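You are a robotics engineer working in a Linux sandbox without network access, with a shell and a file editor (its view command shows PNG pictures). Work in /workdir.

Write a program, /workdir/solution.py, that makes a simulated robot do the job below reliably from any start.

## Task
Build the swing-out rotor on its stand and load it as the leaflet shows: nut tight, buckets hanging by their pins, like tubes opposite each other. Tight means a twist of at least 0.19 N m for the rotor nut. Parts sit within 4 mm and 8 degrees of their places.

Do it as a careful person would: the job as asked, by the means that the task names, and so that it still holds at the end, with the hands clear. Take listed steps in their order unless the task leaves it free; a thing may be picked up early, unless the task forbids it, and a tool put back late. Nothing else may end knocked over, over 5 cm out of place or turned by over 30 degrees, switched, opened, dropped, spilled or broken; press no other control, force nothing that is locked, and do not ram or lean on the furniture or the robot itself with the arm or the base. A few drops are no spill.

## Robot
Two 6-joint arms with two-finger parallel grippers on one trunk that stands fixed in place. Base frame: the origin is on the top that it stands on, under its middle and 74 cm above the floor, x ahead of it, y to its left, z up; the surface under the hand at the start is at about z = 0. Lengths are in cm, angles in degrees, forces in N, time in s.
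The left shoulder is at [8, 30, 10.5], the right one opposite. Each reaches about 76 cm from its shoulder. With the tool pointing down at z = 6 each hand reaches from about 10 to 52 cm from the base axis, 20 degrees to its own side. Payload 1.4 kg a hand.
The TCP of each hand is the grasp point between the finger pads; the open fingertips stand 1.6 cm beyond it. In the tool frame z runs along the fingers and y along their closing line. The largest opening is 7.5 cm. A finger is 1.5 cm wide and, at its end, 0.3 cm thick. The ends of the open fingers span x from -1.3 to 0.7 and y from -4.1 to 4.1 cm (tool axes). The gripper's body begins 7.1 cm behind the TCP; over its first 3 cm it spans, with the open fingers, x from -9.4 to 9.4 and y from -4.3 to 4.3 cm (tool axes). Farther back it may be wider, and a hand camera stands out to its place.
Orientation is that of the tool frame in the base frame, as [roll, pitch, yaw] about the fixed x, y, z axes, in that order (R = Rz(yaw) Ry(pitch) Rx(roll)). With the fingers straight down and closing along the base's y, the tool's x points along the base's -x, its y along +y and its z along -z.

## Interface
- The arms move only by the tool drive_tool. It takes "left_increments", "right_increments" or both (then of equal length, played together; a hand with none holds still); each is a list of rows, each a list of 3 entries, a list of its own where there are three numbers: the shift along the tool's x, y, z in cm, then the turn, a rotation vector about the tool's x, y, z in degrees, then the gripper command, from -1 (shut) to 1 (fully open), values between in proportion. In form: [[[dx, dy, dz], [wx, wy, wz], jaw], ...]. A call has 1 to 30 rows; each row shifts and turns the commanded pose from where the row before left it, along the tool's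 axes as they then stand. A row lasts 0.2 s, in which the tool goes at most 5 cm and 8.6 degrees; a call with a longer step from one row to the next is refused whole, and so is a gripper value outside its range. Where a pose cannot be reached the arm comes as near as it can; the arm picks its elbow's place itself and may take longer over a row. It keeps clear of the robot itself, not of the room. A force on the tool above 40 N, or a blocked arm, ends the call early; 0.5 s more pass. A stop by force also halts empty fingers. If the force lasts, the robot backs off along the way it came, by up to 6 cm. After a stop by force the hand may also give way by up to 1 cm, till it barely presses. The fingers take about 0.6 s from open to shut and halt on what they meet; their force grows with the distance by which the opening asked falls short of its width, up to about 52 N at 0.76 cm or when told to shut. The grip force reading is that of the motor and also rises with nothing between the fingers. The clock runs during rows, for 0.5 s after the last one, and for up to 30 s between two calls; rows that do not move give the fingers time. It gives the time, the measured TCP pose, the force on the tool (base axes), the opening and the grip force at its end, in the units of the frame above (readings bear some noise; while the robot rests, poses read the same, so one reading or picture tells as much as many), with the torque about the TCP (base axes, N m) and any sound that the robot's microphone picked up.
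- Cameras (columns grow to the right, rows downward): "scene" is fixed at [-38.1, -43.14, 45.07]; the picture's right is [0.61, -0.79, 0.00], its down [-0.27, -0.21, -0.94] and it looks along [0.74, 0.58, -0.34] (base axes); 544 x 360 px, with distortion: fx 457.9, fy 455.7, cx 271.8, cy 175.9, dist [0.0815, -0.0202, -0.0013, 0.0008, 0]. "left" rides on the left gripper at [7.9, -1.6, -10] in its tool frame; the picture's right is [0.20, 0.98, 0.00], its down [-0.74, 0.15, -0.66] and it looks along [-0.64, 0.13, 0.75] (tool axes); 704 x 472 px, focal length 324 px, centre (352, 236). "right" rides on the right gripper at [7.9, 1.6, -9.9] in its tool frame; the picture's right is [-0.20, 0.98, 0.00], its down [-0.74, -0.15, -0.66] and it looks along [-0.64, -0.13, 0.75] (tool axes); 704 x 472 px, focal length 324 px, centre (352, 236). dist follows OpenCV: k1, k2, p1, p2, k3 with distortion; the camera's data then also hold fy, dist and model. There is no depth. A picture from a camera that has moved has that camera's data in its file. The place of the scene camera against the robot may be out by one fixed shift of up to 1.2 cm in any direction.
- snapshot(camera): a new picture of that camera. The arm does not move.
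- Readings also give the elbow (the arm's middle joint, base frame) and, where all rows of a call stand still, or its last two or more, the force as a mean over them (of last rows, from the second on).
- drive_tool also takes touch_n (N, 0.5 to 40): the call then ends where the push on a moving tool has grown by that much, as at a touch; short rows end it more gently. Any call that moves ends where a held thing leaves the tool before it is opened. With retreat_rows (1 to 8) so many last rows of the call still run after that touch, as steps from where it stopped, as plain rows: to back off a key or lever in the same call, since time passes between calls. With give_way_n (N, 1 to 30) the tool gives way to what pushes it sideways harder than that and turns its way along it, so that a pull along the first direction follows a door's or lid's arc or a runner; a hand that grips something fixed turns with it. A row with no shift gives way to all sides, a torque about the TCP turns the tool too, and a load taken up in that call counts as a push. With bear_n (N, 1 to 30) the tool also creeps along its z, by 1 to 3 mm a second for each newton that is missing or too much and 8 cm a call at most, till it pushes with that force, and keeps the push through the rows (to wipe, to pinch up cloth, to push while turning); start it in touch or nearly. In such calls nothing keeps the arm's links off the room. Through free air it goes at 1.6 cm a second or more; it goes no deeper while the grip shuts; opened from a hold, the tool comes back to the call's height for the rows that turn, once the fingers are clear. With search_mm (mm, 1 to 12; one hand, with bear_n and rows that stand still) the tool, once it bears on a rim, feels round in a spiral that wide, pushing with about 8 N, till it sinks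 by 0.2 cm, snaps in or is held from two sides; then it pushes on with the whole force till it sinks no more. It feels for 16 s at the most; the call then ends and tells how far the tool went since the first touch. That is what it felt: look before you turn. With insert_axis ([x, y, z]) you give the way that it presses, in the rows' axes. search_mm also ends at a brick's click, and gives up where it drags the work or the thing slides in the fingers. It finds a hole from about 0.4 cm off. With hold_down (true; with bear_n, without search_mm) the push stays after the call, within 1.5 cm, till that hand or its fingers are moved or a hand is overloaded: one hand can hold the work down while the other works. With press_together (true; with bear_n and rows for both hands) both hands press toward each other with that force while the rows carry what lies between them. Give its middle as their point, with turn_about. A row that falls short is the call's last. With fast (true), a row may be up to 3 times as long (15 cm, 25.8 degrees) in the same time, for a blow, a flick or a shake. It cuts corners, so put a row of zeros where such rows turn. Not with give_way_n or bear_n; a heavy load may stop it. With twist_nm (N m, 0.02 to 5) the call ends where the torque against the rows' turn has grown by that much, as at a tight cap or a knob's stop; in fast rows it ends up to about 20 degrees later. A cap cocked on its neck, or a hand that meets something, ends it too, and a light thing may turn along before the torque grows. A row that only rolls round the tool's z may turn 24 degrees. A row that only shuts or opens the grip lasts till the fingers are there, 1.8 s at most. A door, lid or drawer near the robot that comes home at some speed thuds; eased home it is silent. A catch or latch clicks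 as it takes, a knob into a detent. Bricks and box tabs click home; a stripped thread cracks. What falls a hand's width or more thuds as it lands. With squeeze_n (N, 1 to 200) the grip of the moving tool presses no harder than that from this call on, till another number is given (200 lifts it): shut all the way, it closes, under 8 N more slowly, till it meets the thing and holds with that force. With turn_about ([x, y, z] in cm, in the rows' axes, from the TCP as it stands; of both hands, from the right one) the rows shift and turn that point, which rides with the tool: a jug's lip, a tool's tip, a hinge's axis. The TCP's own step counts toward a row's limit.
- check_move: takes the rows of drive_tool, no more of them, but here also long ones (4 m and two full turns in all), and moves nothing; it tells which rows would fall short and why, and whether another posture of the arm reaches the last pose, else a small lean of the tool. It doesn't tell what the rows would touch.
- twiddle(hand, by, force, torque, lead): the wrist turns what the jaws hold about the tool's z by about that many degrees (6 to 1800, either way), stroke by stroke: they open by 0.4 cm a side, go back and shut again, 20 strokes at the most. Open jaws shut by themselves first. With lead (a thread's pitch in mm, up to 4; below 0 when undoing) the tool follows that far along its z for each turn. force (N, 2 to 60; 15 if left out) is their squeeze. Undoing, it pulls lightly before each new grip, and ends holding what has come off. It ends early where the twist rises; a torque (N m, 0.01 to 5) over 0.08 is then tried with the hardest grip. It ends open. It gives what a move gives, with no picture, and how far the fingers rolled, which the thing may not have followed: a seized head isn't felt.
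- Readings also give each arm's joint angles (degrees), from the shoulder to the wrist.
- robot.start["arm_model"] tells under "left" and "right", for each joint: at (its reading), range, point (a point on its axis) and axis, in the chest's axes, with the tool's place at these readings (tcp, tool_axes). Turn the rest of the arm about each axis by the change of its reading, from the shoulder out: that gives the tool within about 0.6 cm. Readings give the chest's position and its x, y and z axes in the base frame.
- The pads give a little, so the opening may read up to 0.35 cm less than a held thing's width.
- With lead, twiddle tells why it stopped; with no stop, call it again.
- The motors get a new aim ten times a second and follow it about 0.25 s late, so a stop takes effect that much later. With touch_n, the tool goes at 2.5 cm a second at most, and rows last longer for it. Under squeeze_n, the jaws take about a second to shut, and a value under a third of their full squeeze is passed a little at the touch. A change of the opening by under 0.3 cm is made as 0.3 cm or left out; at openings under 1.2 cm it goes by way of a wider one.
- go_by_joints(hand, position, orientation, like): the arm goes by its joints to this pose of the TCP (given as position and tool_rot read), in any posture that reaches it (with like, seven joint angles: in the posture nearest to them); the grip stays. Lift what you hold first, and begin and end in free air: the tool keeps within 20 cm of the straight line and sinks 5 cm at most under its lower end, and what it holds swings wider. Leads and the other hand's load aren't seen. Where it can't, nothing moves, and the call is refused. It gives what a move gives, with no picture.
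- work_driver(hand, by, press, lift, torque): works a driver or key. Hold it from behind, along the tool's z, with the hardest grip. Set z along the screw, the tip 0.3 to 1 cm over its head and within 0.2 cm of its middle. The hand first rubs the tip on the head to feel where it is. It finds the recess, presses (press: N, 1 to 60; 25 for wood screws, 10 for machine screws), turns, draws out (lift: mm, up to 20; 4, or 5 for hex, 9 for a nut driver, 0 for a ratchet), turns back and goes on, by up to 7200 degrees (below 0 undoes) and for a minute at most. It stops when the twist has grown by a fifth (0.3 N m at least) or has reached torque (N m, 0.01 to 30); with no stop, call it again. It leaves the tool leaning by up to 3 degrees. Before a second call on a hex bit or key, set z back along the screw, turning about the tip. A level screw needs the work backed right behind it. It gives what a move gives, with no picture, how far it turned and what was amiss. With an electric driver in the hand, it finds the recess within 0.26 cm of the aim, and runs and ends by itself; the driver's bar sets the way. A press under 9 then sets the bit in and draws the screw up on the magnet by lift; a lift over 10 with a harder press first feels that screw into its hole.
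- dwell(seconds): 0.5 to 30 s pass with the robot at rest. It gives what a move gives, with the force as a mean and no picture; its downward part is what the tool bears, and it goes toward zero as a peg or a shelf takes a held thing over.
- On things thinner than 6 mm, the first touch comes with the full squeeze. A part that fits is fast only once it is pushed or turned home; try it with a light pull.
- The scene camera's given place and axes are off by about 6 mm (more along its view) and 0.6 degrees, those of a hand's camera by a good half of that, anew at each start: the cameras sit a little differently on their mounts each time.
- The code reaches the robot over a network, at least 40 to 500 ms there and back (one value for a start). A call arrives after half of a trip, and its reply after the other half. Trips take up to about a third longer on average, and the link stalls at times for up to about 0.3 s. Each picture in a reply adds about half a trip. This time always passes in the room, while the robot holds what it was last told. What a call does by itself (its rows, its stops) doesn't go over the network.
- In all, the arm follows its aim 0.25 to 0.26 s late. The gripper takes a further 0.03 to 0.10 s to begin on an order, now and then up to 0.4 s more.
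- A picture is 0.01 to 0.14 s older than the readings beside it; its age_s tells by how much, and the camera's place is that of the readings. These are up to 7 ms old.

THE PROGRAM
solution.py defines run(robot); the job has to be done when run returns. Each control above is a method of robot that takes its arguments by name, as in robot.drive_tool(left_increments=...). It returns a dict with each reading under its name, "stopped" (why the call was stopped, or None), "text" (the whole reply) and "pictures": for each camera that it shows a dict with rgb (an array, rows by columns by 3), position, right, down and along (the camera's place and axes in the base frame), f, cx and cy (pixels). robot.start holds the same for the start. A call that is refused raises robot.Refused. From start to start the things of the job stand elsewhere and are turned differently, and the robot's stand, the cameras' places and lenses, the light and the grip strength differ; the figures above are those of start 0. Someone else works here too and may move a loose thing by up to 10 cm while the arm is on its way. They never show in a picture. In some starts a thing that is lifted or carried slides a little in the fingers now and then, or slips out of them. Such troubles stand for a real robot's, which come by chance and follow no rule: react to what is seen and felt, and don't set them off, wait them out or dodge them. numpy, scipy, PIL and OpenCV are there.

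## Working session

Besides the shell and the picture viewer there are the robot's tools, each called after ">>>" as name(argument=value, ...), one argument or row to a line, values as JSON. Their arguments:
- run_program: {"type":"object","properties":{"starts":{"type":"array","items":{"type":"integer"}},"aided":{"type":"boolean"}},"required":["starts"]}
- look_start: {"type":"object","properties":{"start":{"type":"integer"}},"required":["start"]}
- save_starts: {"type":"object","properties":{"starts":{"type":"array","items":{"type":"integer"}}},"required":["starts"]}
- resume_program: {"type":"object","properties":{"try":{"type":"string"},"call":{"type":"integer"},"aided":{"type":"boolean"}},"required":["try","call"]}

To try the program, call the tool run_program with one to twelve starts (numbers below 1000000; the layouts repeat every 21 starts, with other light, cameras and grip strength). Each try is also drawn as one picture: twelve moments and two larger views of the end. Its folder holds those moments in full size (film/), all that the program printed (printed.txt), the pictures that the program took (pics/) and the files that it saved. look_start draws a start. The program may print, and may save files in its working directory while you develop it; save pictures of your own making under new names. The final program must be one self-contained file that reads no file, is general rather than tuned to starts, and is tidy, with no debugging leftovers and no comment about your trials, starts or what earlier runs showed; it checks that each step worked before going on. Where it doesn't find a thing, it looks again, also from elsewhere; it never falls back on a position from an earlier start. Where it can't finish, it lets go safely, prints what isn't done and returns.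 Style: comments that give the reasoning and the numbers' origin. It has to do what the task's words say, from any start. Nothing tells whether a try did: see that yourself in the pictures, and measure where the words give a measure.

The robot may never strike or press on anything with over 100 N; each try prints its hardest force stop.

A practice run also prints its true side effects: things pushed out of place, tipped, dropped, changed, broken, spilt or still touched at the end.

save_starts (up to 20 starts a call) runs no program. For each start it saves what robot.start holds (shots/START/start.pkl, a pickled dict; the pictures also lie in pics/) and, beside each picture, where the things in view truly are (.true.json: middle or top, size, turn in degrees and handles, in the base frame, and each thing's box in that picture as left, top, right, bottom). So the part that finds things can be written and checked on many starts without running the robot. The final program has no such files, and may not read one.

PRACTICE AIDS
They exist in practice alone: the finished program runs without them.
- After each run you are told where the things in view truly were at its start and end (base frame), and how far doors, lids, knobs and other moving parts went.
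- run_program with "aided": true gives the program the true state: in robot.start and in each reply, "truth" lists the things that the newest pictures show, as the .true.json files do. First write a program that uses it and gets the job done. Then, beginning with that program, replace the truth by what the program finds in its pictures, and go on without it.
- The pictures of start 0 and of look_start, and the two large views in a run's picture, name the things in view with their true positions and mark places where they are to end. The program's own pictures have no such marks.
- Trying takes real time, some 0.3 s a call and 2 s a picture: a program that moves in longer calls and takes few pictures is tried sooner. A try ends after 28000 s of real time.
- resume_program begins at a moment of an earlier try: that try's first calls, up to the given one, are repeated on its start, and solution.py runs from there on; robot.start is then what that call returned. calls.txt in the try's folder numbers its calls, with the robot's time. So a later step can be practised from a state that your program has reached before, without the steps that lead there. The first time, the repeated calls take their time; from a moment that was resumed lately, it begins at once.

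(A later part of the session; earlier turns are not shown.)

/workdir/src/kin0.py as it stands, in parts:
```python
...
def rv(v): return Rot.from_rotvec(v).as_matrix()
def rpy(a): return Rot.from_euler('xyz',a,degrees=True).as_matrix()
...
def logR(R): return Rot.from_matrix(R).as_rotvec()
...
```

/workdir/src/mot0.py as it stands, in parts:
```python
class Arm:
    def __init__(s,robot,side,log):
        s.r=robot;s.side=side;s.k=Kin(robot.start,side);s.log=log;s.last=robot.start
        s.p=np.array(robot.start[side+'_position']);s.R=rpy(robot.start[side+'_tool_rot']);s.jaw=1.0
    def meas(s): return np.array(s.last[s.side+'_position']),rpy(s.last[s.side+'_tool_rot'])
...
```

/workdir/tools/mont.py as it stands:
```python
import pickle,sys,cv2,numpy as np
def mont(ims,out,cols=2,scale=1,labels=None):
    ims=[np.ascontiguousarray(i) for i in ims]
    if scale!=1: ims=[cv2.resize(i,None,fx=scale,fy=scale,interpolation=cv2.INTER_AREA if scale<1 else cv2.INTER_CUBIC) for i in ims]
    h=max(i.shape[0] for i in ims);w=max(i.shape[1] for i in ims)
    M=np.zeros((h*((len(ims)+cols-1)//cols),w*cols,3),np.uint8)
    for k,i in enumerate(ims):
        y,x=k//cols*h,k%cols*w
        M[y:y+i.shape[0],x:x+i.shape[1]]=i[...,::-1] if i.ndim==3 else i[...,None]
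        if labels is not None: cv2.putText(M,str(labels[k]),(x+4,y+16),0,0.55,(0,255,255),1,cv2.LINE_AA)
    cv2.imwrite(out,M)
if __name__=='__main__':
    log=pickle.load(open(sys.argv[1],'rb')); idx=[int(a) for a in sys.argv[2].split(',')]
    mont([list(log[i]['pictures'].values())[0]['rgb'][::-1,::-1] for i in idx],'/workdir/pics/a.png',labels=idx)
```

View /workdir/pics/b.png

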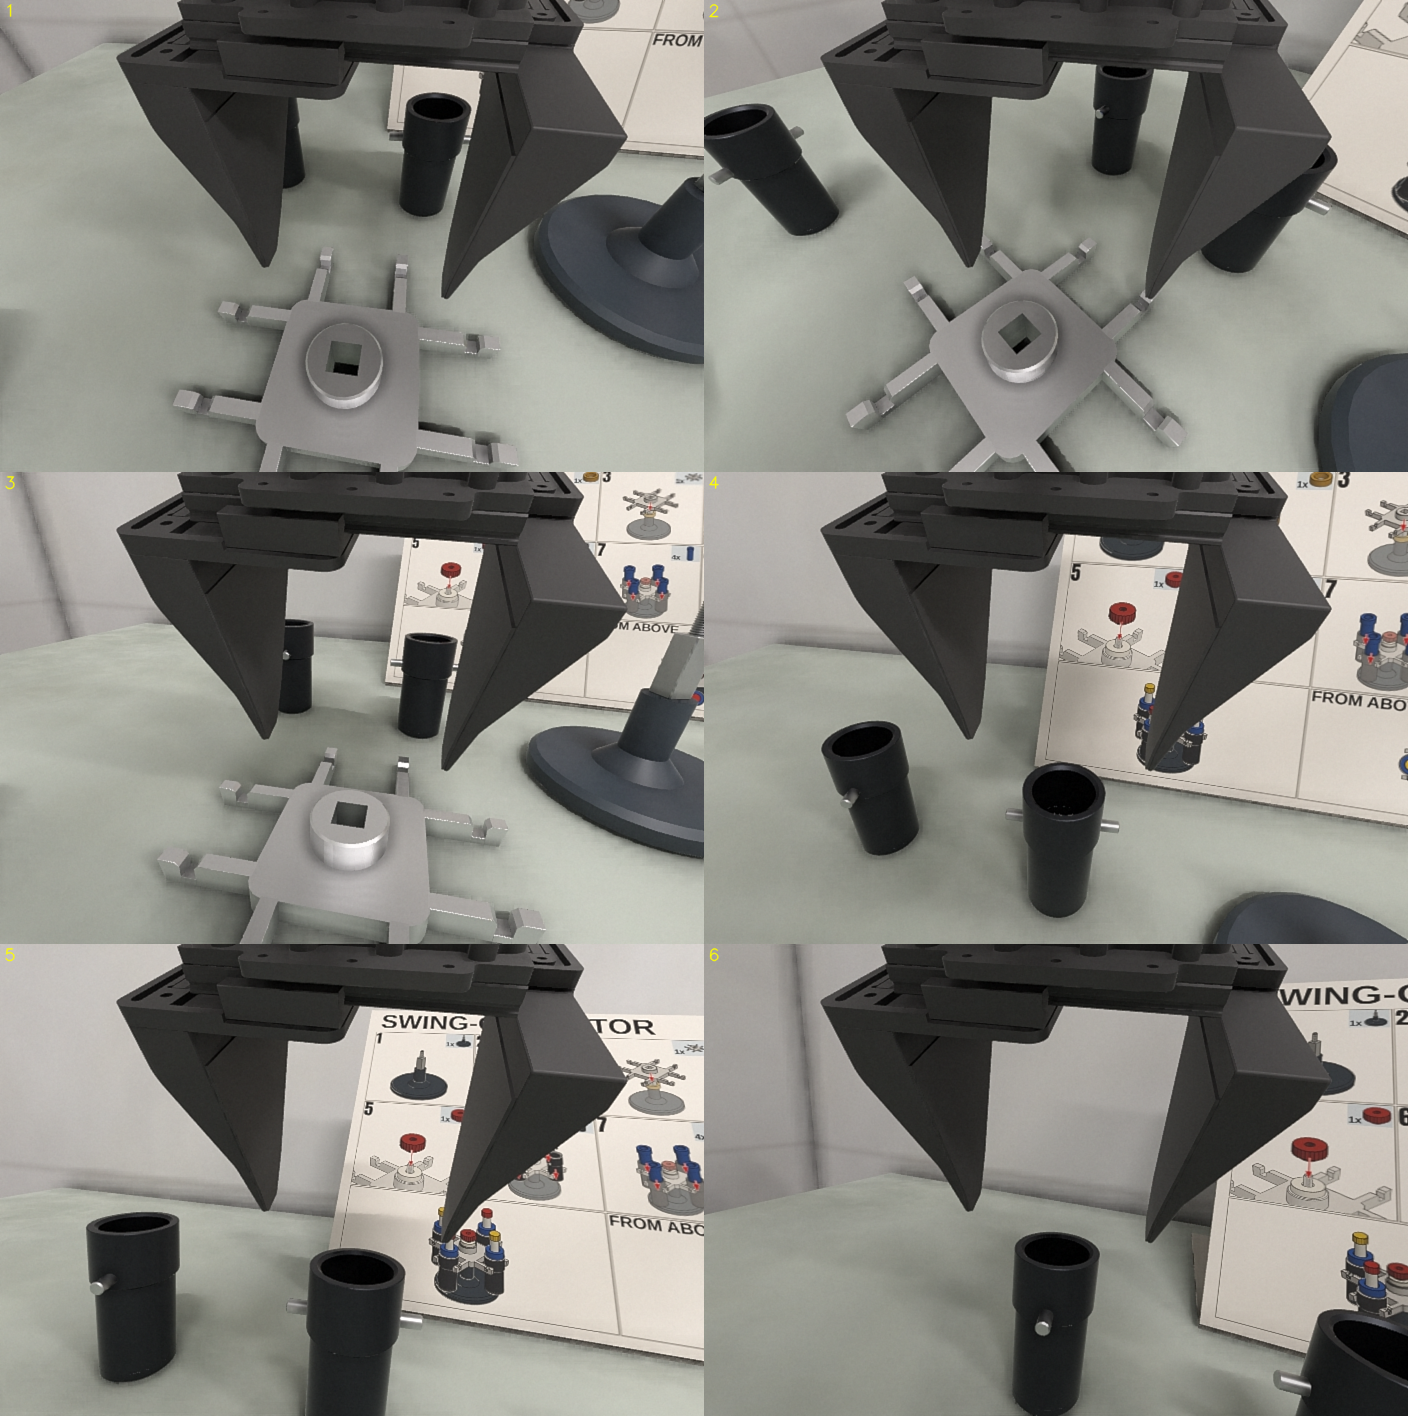

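View /workdir/pics/a.png

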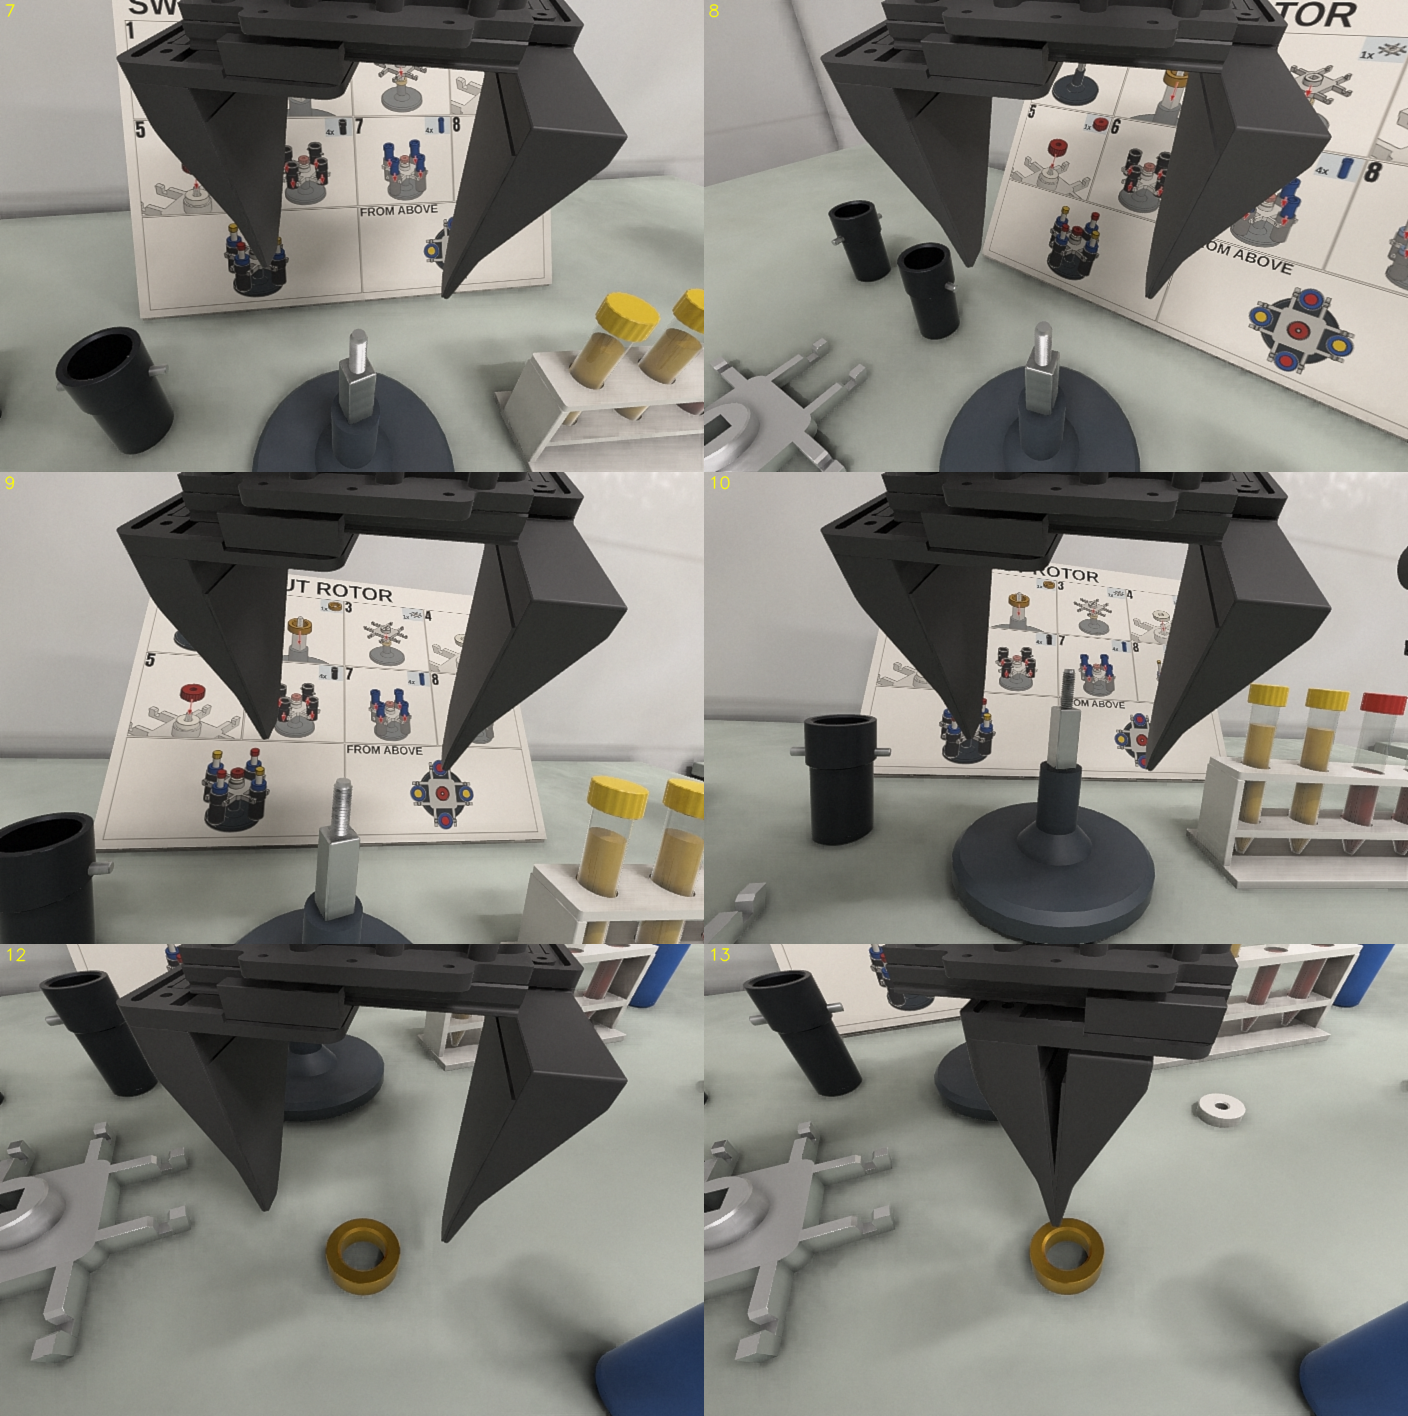

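View /workdir/runs/004_start9/film.png

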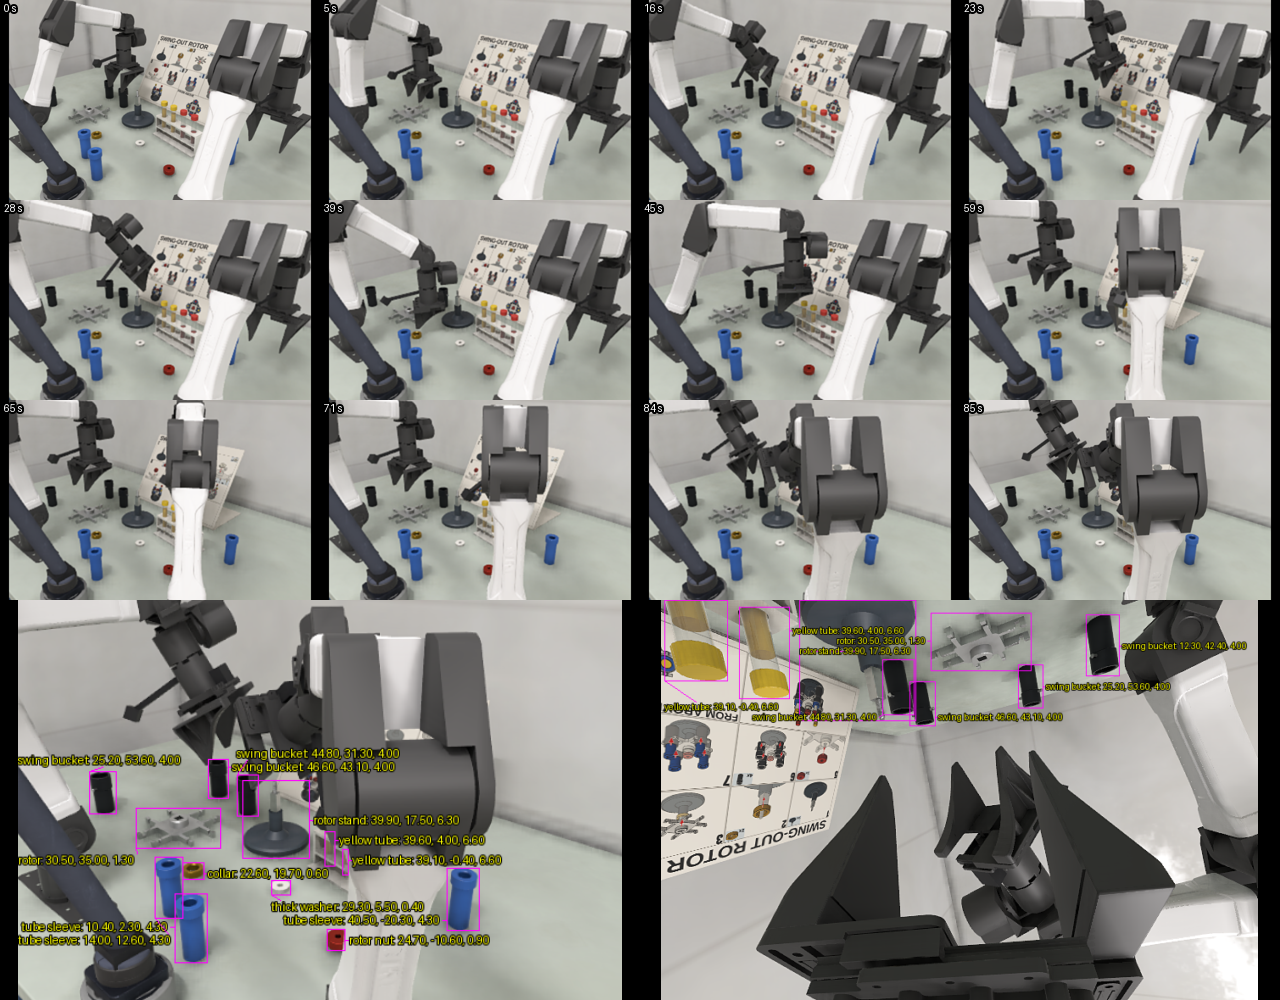

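```bash
cd /workdir; python3 tools/mont.py runs/004_start9/log.pkl 16,17,19,20,22,24; python3 -c "
import pickle,cv2
log=pickle.load(open('runs/004_start9/log.pkl','rb'))
import sys;sys.path.append('tools')
from mont import mont
g=lambda i:list(log[i]['pictures'].values())[0]['rgb'][::-1,::-1]
mont([g(25)[20:300,220:500],g(26)[60:340,180:460]],'pics/b.png',scale=2.5)"
```

```text
(no output)
```

View /workdir/pics/a.png

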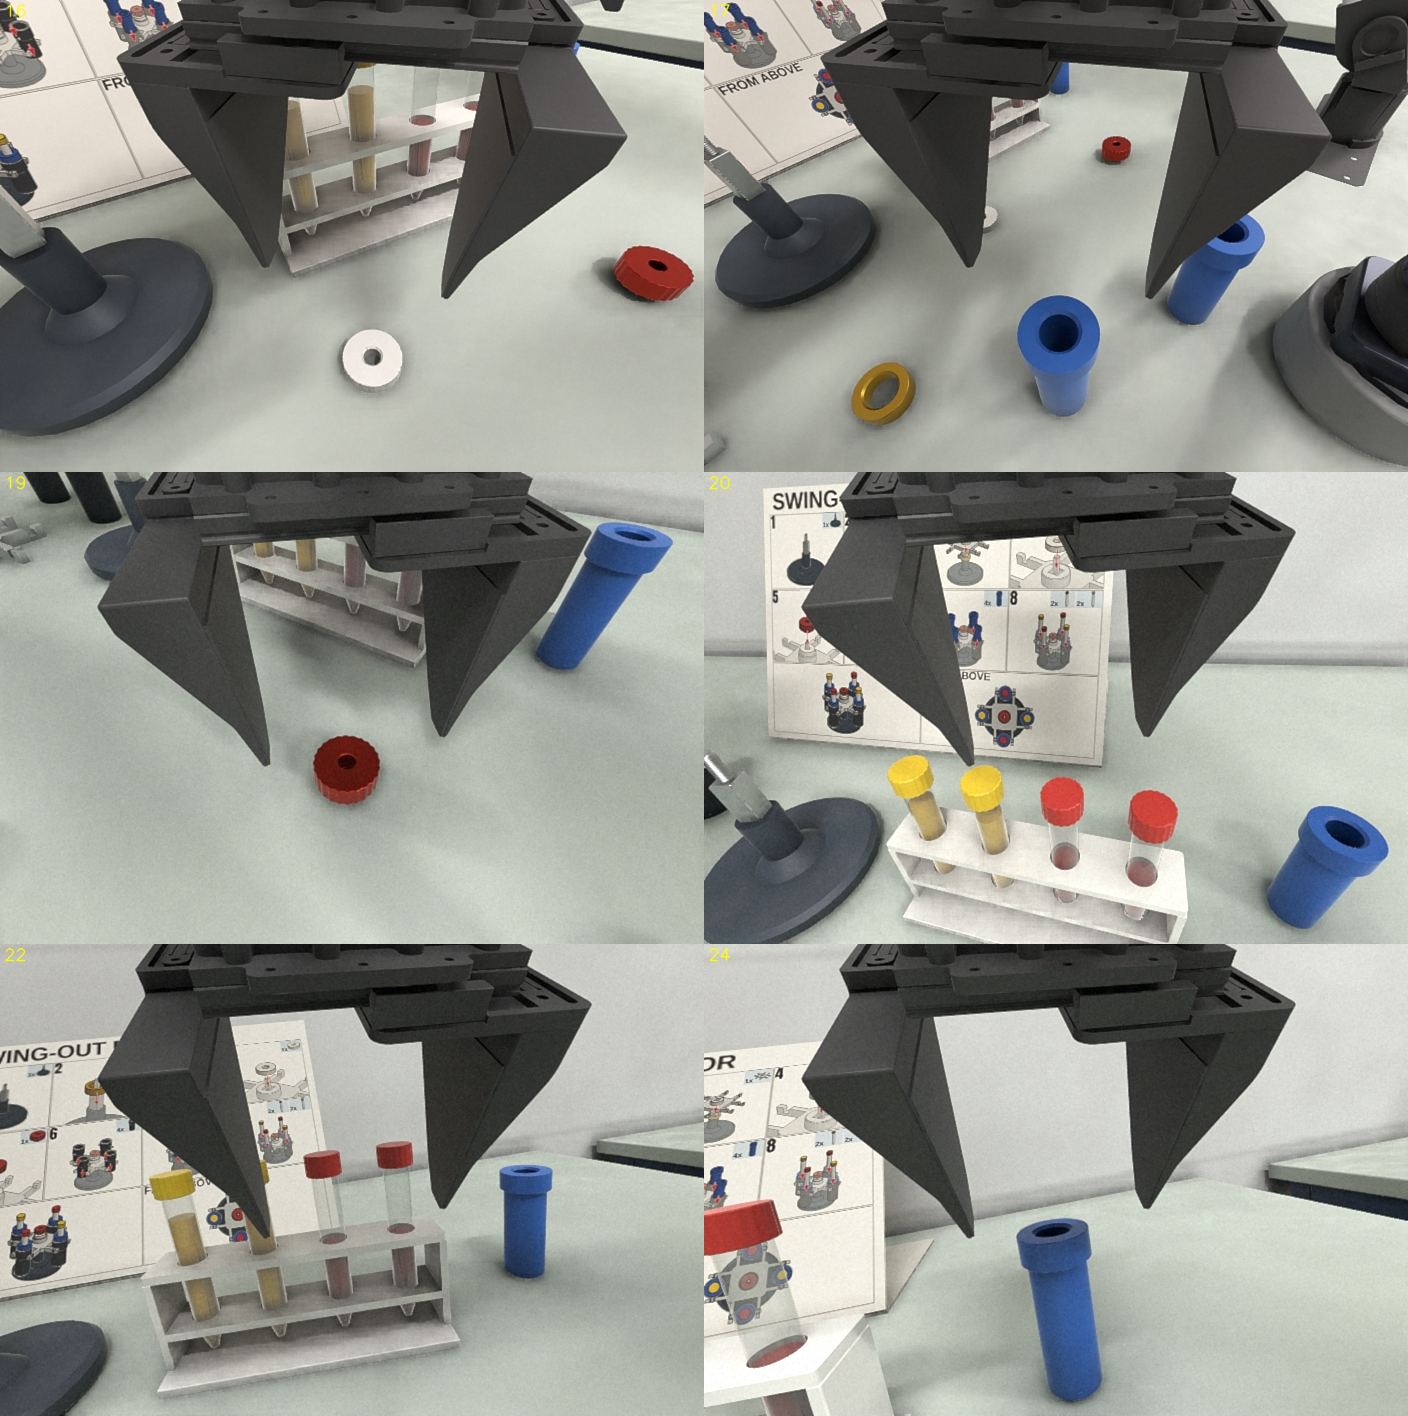

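```bash
cd /workdir; cat > /tmp/t.py <<'E'
exec(open('/workdir/src/kin0.py').read())
import cv2,sys
sys.path.append('/workdir/tools')
from mont import mont
log=pickle.load(open('/workdir/runs/004_start9/log.pkl','rb'))
g=lambda i:list(log[i]['pictures'].values())[0]['rgb'][::-1,::-1]
def gam(i): return (255*(i/255.)**0.55).astype(np.uint8)
def grid(im,x0,y0,sc,step=20):
    im=cv2.resize(np.ascontiguousarray(im),None,fx=sc,fy=sc,interpolation=cv2.INTER_CUBIC)
    for x in range((x0//step+1)*step,x0+int(im.shape[1]/sc),step):
        for y in range((y0//step+1)*step,y0+int(im.shape[0]/sc),step):
            cv2.circle(im,(int((x-x0+.5)*sc),int((y-y0+.5)*sc)),1,(255,0,0),-1)
        if x%40==0:cv2.putText(im,str(x),(int((x-x0)*sc)-12,10),0,0.35,(255,0,0),1)
    for y in range((y0//step+1)*step,y0+int(im.shape[0]/sc),step): cv2.putText(im,str(y),(0,int((y-y0)*sc)+4),0,0.35,(255,0,0),1)
    return im
mont([grid(gam(g(12))[:320,100:640],100,0,2),grid(gam(g(13))[:320,200:540],200,0,2),grid(gam(g(25))[20:300,220:500],220,20,2.2),grid(gam(g(26))[60:340,180:460],180,60,2.2)],'/workdir/pics/a.png')
for i in (12,13,14,19):
    e=log[i];s=e['cam'];p=e['pictures'][s];r=e['read'];R=rpy(r[s+'_tool_rot']);t=np.array(r[s+'_position'])
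    print(r[s+'_finger_gap'],(R.T@(p['position']-t)).round(2),(R.T@np.array([p['right'],p['down'],p['along']]).T).T.round(4).tolist(),p['age_s'])
E
python3 /tmp/t.py
```

```text
7.51 [ 7.91 -1.6  -9.92] [[0.2037, 0.979, -0.0023], [-0.7387, 0.1522, -0.6567], [-0.6426, 0.1354, 0.7542]] 0.044
0.0 [ 7.92 -1.59 -9.92] [[0.2031, 0.9791, -0.0007], [-0.7382, 0.1527, -0.6571], [-0.6433, 0.1338, 0.7538]] 0.024
3.81 [ 7.92 -1.6  -9.92] [[0.2038, 0.9789, -0.0008], [-0.7385, 0.1534, -0.6566], [-0.6427, 0.1343, 0.7543]] 0.029
7.51 [  7.95   1.76 -10.02] [[-0.2027, 0.9792, -0.0011], [-0.737, -0.1533, -0.6584], [-0.6449, -0.1326, 0.7527]] 0.023
```

View /workdir/pics/a.png

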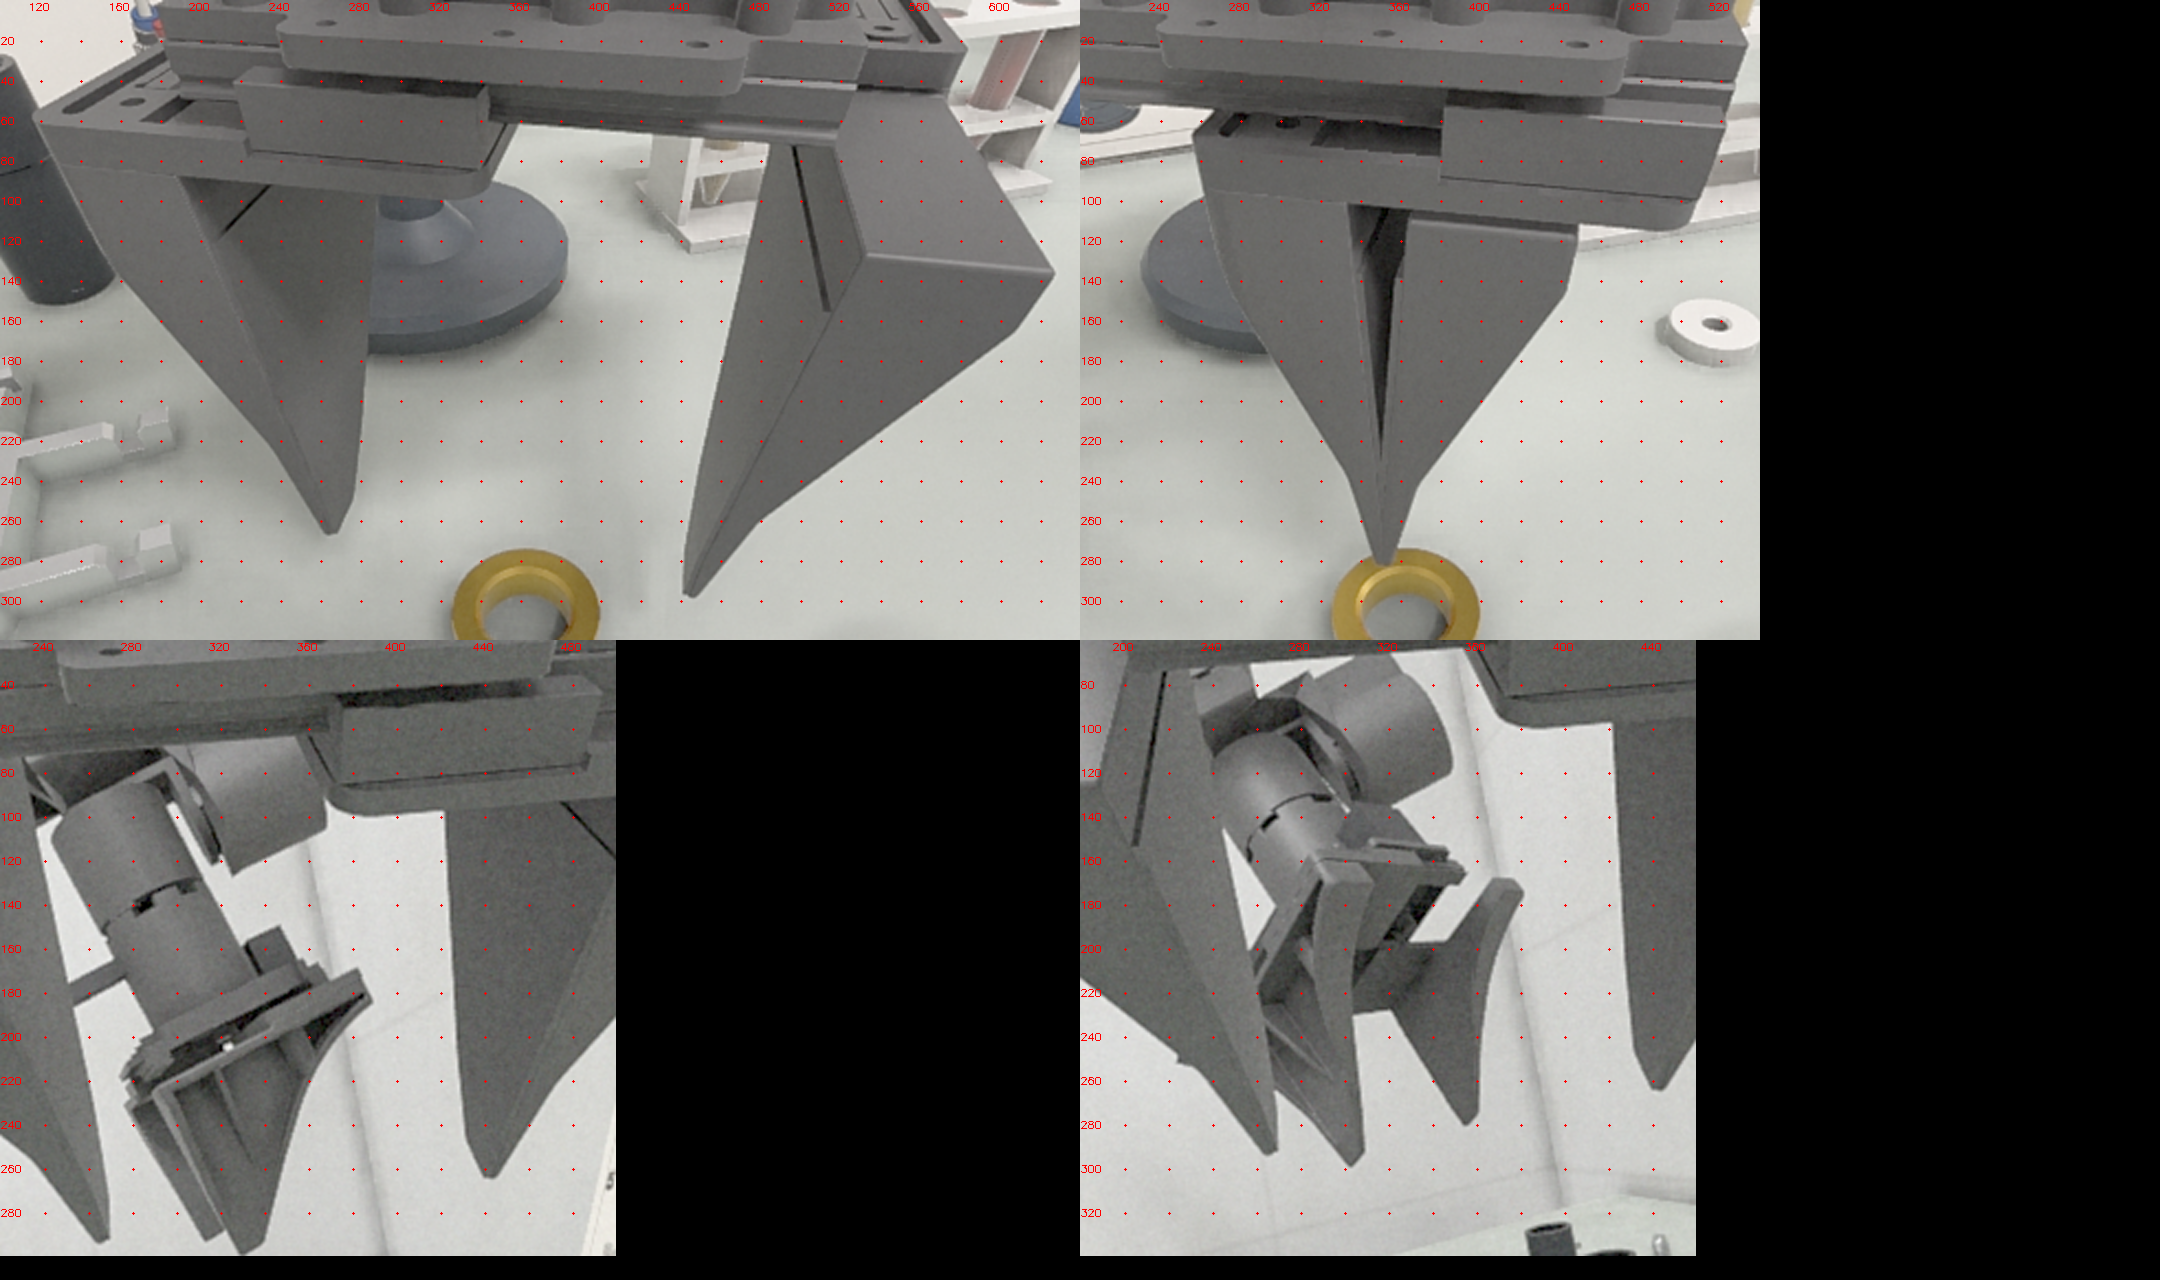

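```bash
cd /workdir; cat > tools/boxpose.py <<'E'
exec(open('/workdir/src/kin0.py').read())
from scipy.optimize import least_squares
a=np.linspace(0,2*np.pi,48,endpoint=False)
def ring(r,z): return np.c_[r*np.cos(a),r*np.sin(a),0*a+z]
def hull(name,d):
    if name=='tube sleeve': return np.r_[ring(d[0],-4.3),ring(1.8,4.3),ring(1.8,4.3-d[1])]
    if name=='swing bucket': return np.r_[ring(d[2],-4),ring(2,4),ring(2,4-d[3]),[[x,y,d[4]+z] for y in(-2.9,2.9) for x,z in((.3,0),(-.3,0),(0,.3),(0,-.3))]]
    if name=='collar': return np.r_[ring(1.7,-.6),ring(1.7,.6)]
    if name=='thick washer': return np.r_[ring(1.5,-.4),ring(1.5,.4)]
    if name=='rotor nut': return np.r_[ring(1.6,-.9),ring(1.6,.9)]
    if name=='rotor stand': return np.r_[ring(6.2,-6.25),ring(6.2,d[5]-6.25),ring(.35,6.25)]
    if name.endswith('tube'): return np.r_[ring(.25,-5.95),ring(1.1,5.95),ring(1.1,5.95-d[6])]
D0=np.array([1.45,1.4,1.8,2.6,2.0,1.0,1.1])
def campose(p): return np.array([p['right'],p['down'],p['along']]).T,np.array(p['position'])
def boxres(R,t,things,d=D0,f=323.9):
    out=[]
    for x in things:
        if 'box' not in x: continue
        H=hull(x['name'],d)
        if H is None or x.get('tilt',0)>2: continue
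        c=np.array(x['centre'],float); c[2]=np.mean(x['foot_top_z']) 
        P=(H@rpy([0,0,x['yaw']]).T+c-t)@R
        if P[:,2].min()<1: continue
        uv=P[:,:2]/P[:,2:]*f+[352,236]
        b=np.r_[uv.min(0),uv.max(0)];B=np.array(x['box'],float)
        ok=np.array([B[0]>1,B[1]>1,B[2]<702,B[3]<470])
        if ok.sum()<4: ok[:]=False
        out+=list((b-B)[ok])
    return np.array(out)
def solve(p,things,d=D0):
    R0,t0=campose(p);R0=Rot.from_matrix(R0).as_matrix()
    n=len(boxres(R0,t0,things,d))
    def fn(x):
        r=boxres(rv(x[3:]/30)@R0,t0+x[:3],things,d)
        if len(r)!=n: r=np.resize(r,n) if len(r) else np.zeros(n)
        return np.r_[r,x*0.1]
    s=least_squares(fn,np.zeros(6),loss='soft_l1')
    return rv(s.x[3:]/30)@R0,t0+s.x[:3],s.fun[:-6]
if __name__=='__main__':
    import sys
    log=pickle.load(open(sys.argv[1],'rb'))
    print(type(log[0]['truth']), (log[0]['truth'].keys() if isinstance(log[0]['truth'],dict) else log[0]['truth'][0]))
    for i,e in enumerate(log):
        s=e['cam'];p=e['pictures'][s];th=e['truth'];th=th['things'] if isinstance(th,dict) else th
        R,t,res=solve(p,th);R0,t0=campose(p)
        r=e['read'];tcp=np.array(r[s+'_position']);dR=R@R0.T
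        print(i,s,len(res),'rms %.2f'%np.sqrt(np.mean(res**2)) if len(res) else '','dcam',(t-t0).round(2),'dtcp',(t+dR@(tcp-t0)-tcp).round(2),'rot',np.degrees(logR(dR)).round(1),'q',np.array(r[s+'_joint angles'])[[0,1,3,4,5,6]].round())
E
python3 tools/boxpose.py runs/004_start9/log.pkl
```

```text
<class 'list'> {'name': 'rotor stand', 'centre': [39.9, 17.5, 6.3], 'size': [12.4, 12.4, 12.5], 'yaw': -77.0, 'tilt': 0, 'foot_top_z': [0.0, 12.5]}
0 left 0  dcam [0. 0. 0.] dtcp [-0.  0.  0.] rot [0. 0. 0.] q [-9.  9. 90. 79. 90. -8.]
1 left 0  dcam [0. 0. 0.] dtcp [ 0. -0.  0.] rot [-0.  0. -0.] q [ -9.  10. 105.  64.  90.  -9.]
2 left 0  dcam [0. 0. 0.] dtcp [-0. -0.  0.] rot [ 0.  0. -0.] q [-14.  11. 106.  64.  90.  25.]
3 left 0  dcam [0. 0. 0.] dtcp [-0. -0.  0.] rot [-0. -0. -0.] q [-13. -16. 131.  40.  85. -11.]
4 left 0  dcam [0. 0. 0.] dtcp [-0.  0.  0.] rot [ 0. -0.  0.] q [-2. 16. 87. 58. 89. -3.]
5 left 0  dcam [0. 0. 0.] dtcp [-0.  0. -0.] rot [ 0. -0.  0.] q [ -3.   0. 114.  26.  89.  -2.]
6 left 0  dcam [0. 0. 0.] dtcp [0. 0. 0.] rot [-0. -0. -0.] q [-20.   9. 102.  34.  85.  -8.]
7 left 0  dcam [0. 0. 0.] dtcp [-0.  0.  0.] rot [ 0.  0. -0.] q [20. 18. 74. 72. 90.  0.]
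8 left 0  dcam [0. 0. 0.] dtcp [-0. -0.  0.] rot [-0. -0.  0.] q [20. 19. 72. 76. 99. 39.]
9 left 0  dcam [0. 0. 0.] dtcp [ 0.  0. -0.] rot [ 0.  0. -0.] q [ 21.  -6. 111.  36.  91.   1.]
10 left 0  dcam [0. 0. 0.] dtcp [ 0.  0. -0.] rot [ 0. -0. -0.] q [ 21. -20. 132.  28.  91.   1.]
11 left 0  dcam [0. 0. 0.] dtcp [ 0.  0. -0.] rot [-0. -0. -0.] q [ 31.  -6. 112.  74.  90.   1.]
12 left 0  dcam [0. 0. 0.] dtcp [ 0. -0. -0.] rot [0. 0. 0.] q [ 31.  -3. 127.  56.  90.   1.]
13 left 0  dcam [0. 0. 0.] dtcp [-0. -0.  0.] rot [ 0. -0.  0.] q [ 31.  -3. 127.  56.  90.   1.]
14 left 0  dcam [0. 0. 0.] dtcp [-0. -0. -0.] rot [ 0. -0. -0.] q [ 31.  -3. 127.  56.  90.   1.]
15 left 0  dcam [0. 0. 0.] dtcp [-0. -0. -0.] rot [ 0. -0.  0.] q [45. 25. 68. 87. 90.  5.]
16 left 0  dcam [0. 0. 0.] dtcp [-0. -0.  0.] rot [-0. -0. -0.] q [46. 23. 88. 64. 93.  6.]
17 left 0  dcam [0. 0. 0.] dtcp [0. 0. 0.] rot [0. 0. 0.] q [ 64.  -4. 110.  75.  90.   5.]
18 right 0  dcam [0. 0. 0.] dtcp [-0.  0.  0.] rot [-0. -0. -0.] q [44.  9. 89. 82. 90.  5.]
19 right 0  dcam [0. 0. 0.] dtcp [ 0.  0. -0.] rot [ 0. -0. -0.] q [ 45.  12. 110.  58.  90.   6.]
20 right 0  dcam [0. 0. 0.] dtcp [-0. -0. -0.] rot [-0. -0. -0.] q [38. 31. 53. 82. 94. 16.]
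21 right 0  dcam [0. 0. 0.] dtcp [-0. -0. -0.] rot [ 0. -0. -0.] q [ 43.  14.  85.  55. 113.  37.]
22 right 0  dcam [0. 0. 0.] dtcp [ 0. -0. -0.] rot [-0.  0.  0.] q [ 51.   4. 104.  49. 116.  45.]
23 right 0  dcam [0. 0. 0.] dtcp [-0. -0.  0.] rot [0. 0. 0.] q [17. 10. 93. 57. 96. 16.]
24 right 0  dcam [0. 0. 0.] dtcp [ 0. -0. -0.] rot [ 0.  0. -0.] q [ 21. -10. 123.  30. 103.  16.]
25 right 0  dcam [0. 0. 0.] dtcp [-0. -0.  0.] rot [-0. -0.  0.] q [ 49. -11. 107.  33.  66. -18.]
26 right 0  dcam [0. 0. 0.] dtcp [-0. -0.  0.] rot [-0. -0.  0.] q [ 49. -11. 107.  33.  66. -18.]
```

```bash
cd /workdir; cat runs/004_start9/pics/003_left.json; echo; cat > /tmp/t.py <<'E'
import sys;sys.path.append('/workdir/tools')
from boxpose import *
import json
for st in range(20):
  d=pickle.load(open(f'/workdir/shots/{st}/start.pkl','rb'))
  for s in('left','right'):
    p=d['pictures'][s];th=json.load(open(f'/workdir/shots/{st}/pics/000_{s}.true.json'))['things']
    R,t,res=solve(p,th);R0,t0=campose(p)
    tcp=np.array(d[s+'_position']);dR=R@R0.T;Rt=rpy(d[s+'_tool_rot'])
    if len(res)>=8:print(st,s,len(res),'rms %.2f'%np.sqrt(np.mean(res**2)) if len(res) else '','dcam',(t-t0).round(2),'dtcp',(t+dR@(tcp-t0)-tcp).round(2),'rot',np.degrees(logR(dR)).round(1),'mount',(Rt.T@(t0-tcp)).round(2),np.degrees(logR(Rt.T@R0)).round(1))
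E
python3 /tmp/t.py
```

```text
{"position": [25.02, 33.05, 24.08], "right": [-0.2068, 0.9783, -0.0001], "down": [0.7239, 0.1531, 0.6726], "along": [0.6581, 0.1391, -0.7399], "f": 323.9, "cx": 352.0, "cy": 236.0, "age_s": 0.025}
0 left 12 rms 2.36 dcam [-0.15 -0.2   0.29] dtcp [-0.09 -0.03  0.37] rot [-1.  -0.8  2.6] mount [ 7.91 -1.61 -9.93] [-34.3 -28.   74.8]
1 left 16 rms 2.13 dcam [-0.3   0.01 -0.38] dtcp [ 0.02 -0.12 -0.16] rot [-0.2 -1.7 -0.7] mount [ 7.89 -1.62 -9.93] [-34.4 -27.8  74.6]
1 right 12 rms 1.28 dcam [-0.22 -1.5  -0.52] dtcp [ 0.12 -0.42 -0.38] rot [ 2.4 -1.4  4.8] mount [ 7.96  1.71 -9.99] [-29.6 -36.2  96.8]
3 left 8 rms 0.27 dcam [ 1.06 -0.41  0.43] dtcp [-0.04 -0.39 -0.33] rot [-1.4  5.7  2.1] mount [ 7.93 -1.62 -9.95] [-34.3 -27.9  74.7]
4 left 8 rms 4.06 dcam [ 0.19 -0.88  0.97] dtcp [-0.21 -0.59  0.71] rot [ 2.2  2.4 -0.8] mount [ 7.88 -1.65 -9.94] [-34.4 -27.9  74.7]
4 right 12 rms 3.09 dcam [-0.15  0.36  0.24] dtcp [-0.19  0.26  0.24] rot [ 0.2  0.  -1. ] mount [  7.96   1.74 -10.02] [-29.5 -36.3  96.9]
5 left 8 rms 0.35 dcam [-0.2   0.4  -0.34] dtcp [ 0.   -0.26 -0.26] rot [-1.4 -0.8 -3. ] mount [ 7.9  -1.63 -9.93] [-34.4 -27.9  74.7]
5 right 16 rms 9.22 dcam [2.12 1.78 1.63] dtcp [1.07 0.7  1.15] rot [-4.7  5.3 -1.7] mount [  7.94   1.76 -10.02] [-29.4 -36.2  96.8]
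6 left 12 rms 5.31 dcam [-1.    0.55 -0.08] dtcp [-0.8   0.4   0.06] rot [-2.  -1.4  1.5] mount [ 7.91 -1.63 -9.93] [-34.3 -27.9  74.9]
7 left 8 rms 4.12 dcam [-0.04 -0.83  0.92] dtcp [-0.01 -0.48  1.01] rot [ 4.8  0.5 -3.5] mount [ 7.97 -1.63 -9.85] [-34.3 -27.9  74.7]
9 left 8 rms 0.32 dcam [-0.13  0.46  0.63] dtcp [-0.11  0.07  0.59] rot [ 0.5  0.4 -3.6] mount [ 7.9  -1.62 -9.93] [-34.5 -27.8  74.7]
10 left 12 rms 0.70 dcam [ 0.97  0.74 -0.77] dtcp [ 0.85  0.04 -0.95] rot [-1.3  1.1 -3.4] mount [ 7.91 -1.63 -9.93] [-34.5 -27.9  74.7]
10 right 16 rms 12.81 dcam [2.25 3.93 2.94] dtcp [0.72 2.17 2.4 ] rot [-6.8  7.2 -4.2] mount [  7.92   1.72 -10.02] [-29.6 -36.2  96.8]
11 left 12 rms 12.83 dcam [-10.94  -4.66   0.66] dtcp [-10.17  -2.71   1.84] rot [11.3 -4.8  0.5] mount [ 7.9  -1.59 -9.94] [-34.4 -27.9  74.7]
12 left 8 rms 3.83 dcam [-2.24  0.35  0.92] dtcp [-1.45 -0.05  1.52] rot [ 0.2 -4.2 -3.1] mount [ 7.9  -1.61 -9.94] [-34.4 -28.   74.7]
12 right 8 rms 2.12 dcam [ 0.9  -0.32 -0.42] dtcp [ 1.4   0.32 -0.12] rot [-4.6 -1.4 10.7] mount [  7.96   1.74 -10.01] [-29.5 -36.3  96.8]
13 left 8 rms 0.37 dcam [0.07 0.15 0.65] dtcp [-0.17  0.1   0.46] rot [ 0.2  1.5 -0.7] mount [ 7.9  -1.64 -9.96] [-34.4 -27.9  74.8]
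14 left 8 rms 0.55 dcam [ 1.49 -0.04  0.31] dtcp [ 0.6   0.13 -0.3 ] rot [ 1.9  5.1 -1.3] mount [ 7.91 -1.61 -9.92] [-34.3 -28.   74.7]
15 left 8 rms 4.91 dcam [2.66 1.68 8.77] dtcp [ 0.12 -0.24  7.14] rot [-8.9 13.4 -1.9] mount [ 7.91 -1.62 -9.94] [-34.3 -28.   74.6]
16 left 8 rms 5.81 dcam [-12.66   9.17  -0.88] dtcp [-10.01   4.82   2.22] rot [-17.3 -18.8 -11.6] mount [ 7.66 -1.56 -9.62] [-34.3 -28.1  74.7]
18 left 16 rms 5.39 dcam [-0.07 -0.11  0.89] dtcp [-0.57 -0.4   0.48] rot [-1.   2.9 -0.8] mount [ 7.9  -1.65 -9.92] [-34.4 -28.1  74.7]
19 left 16 rms 5.95 dcam [ 0.43 -0.71  0.72] dtcp [-0.18 -0.27  0.36] rot [0.8 3.  2.3] mount [ 7.89 -1.64 -9.91] [-34.4 -28.   74.7]
```

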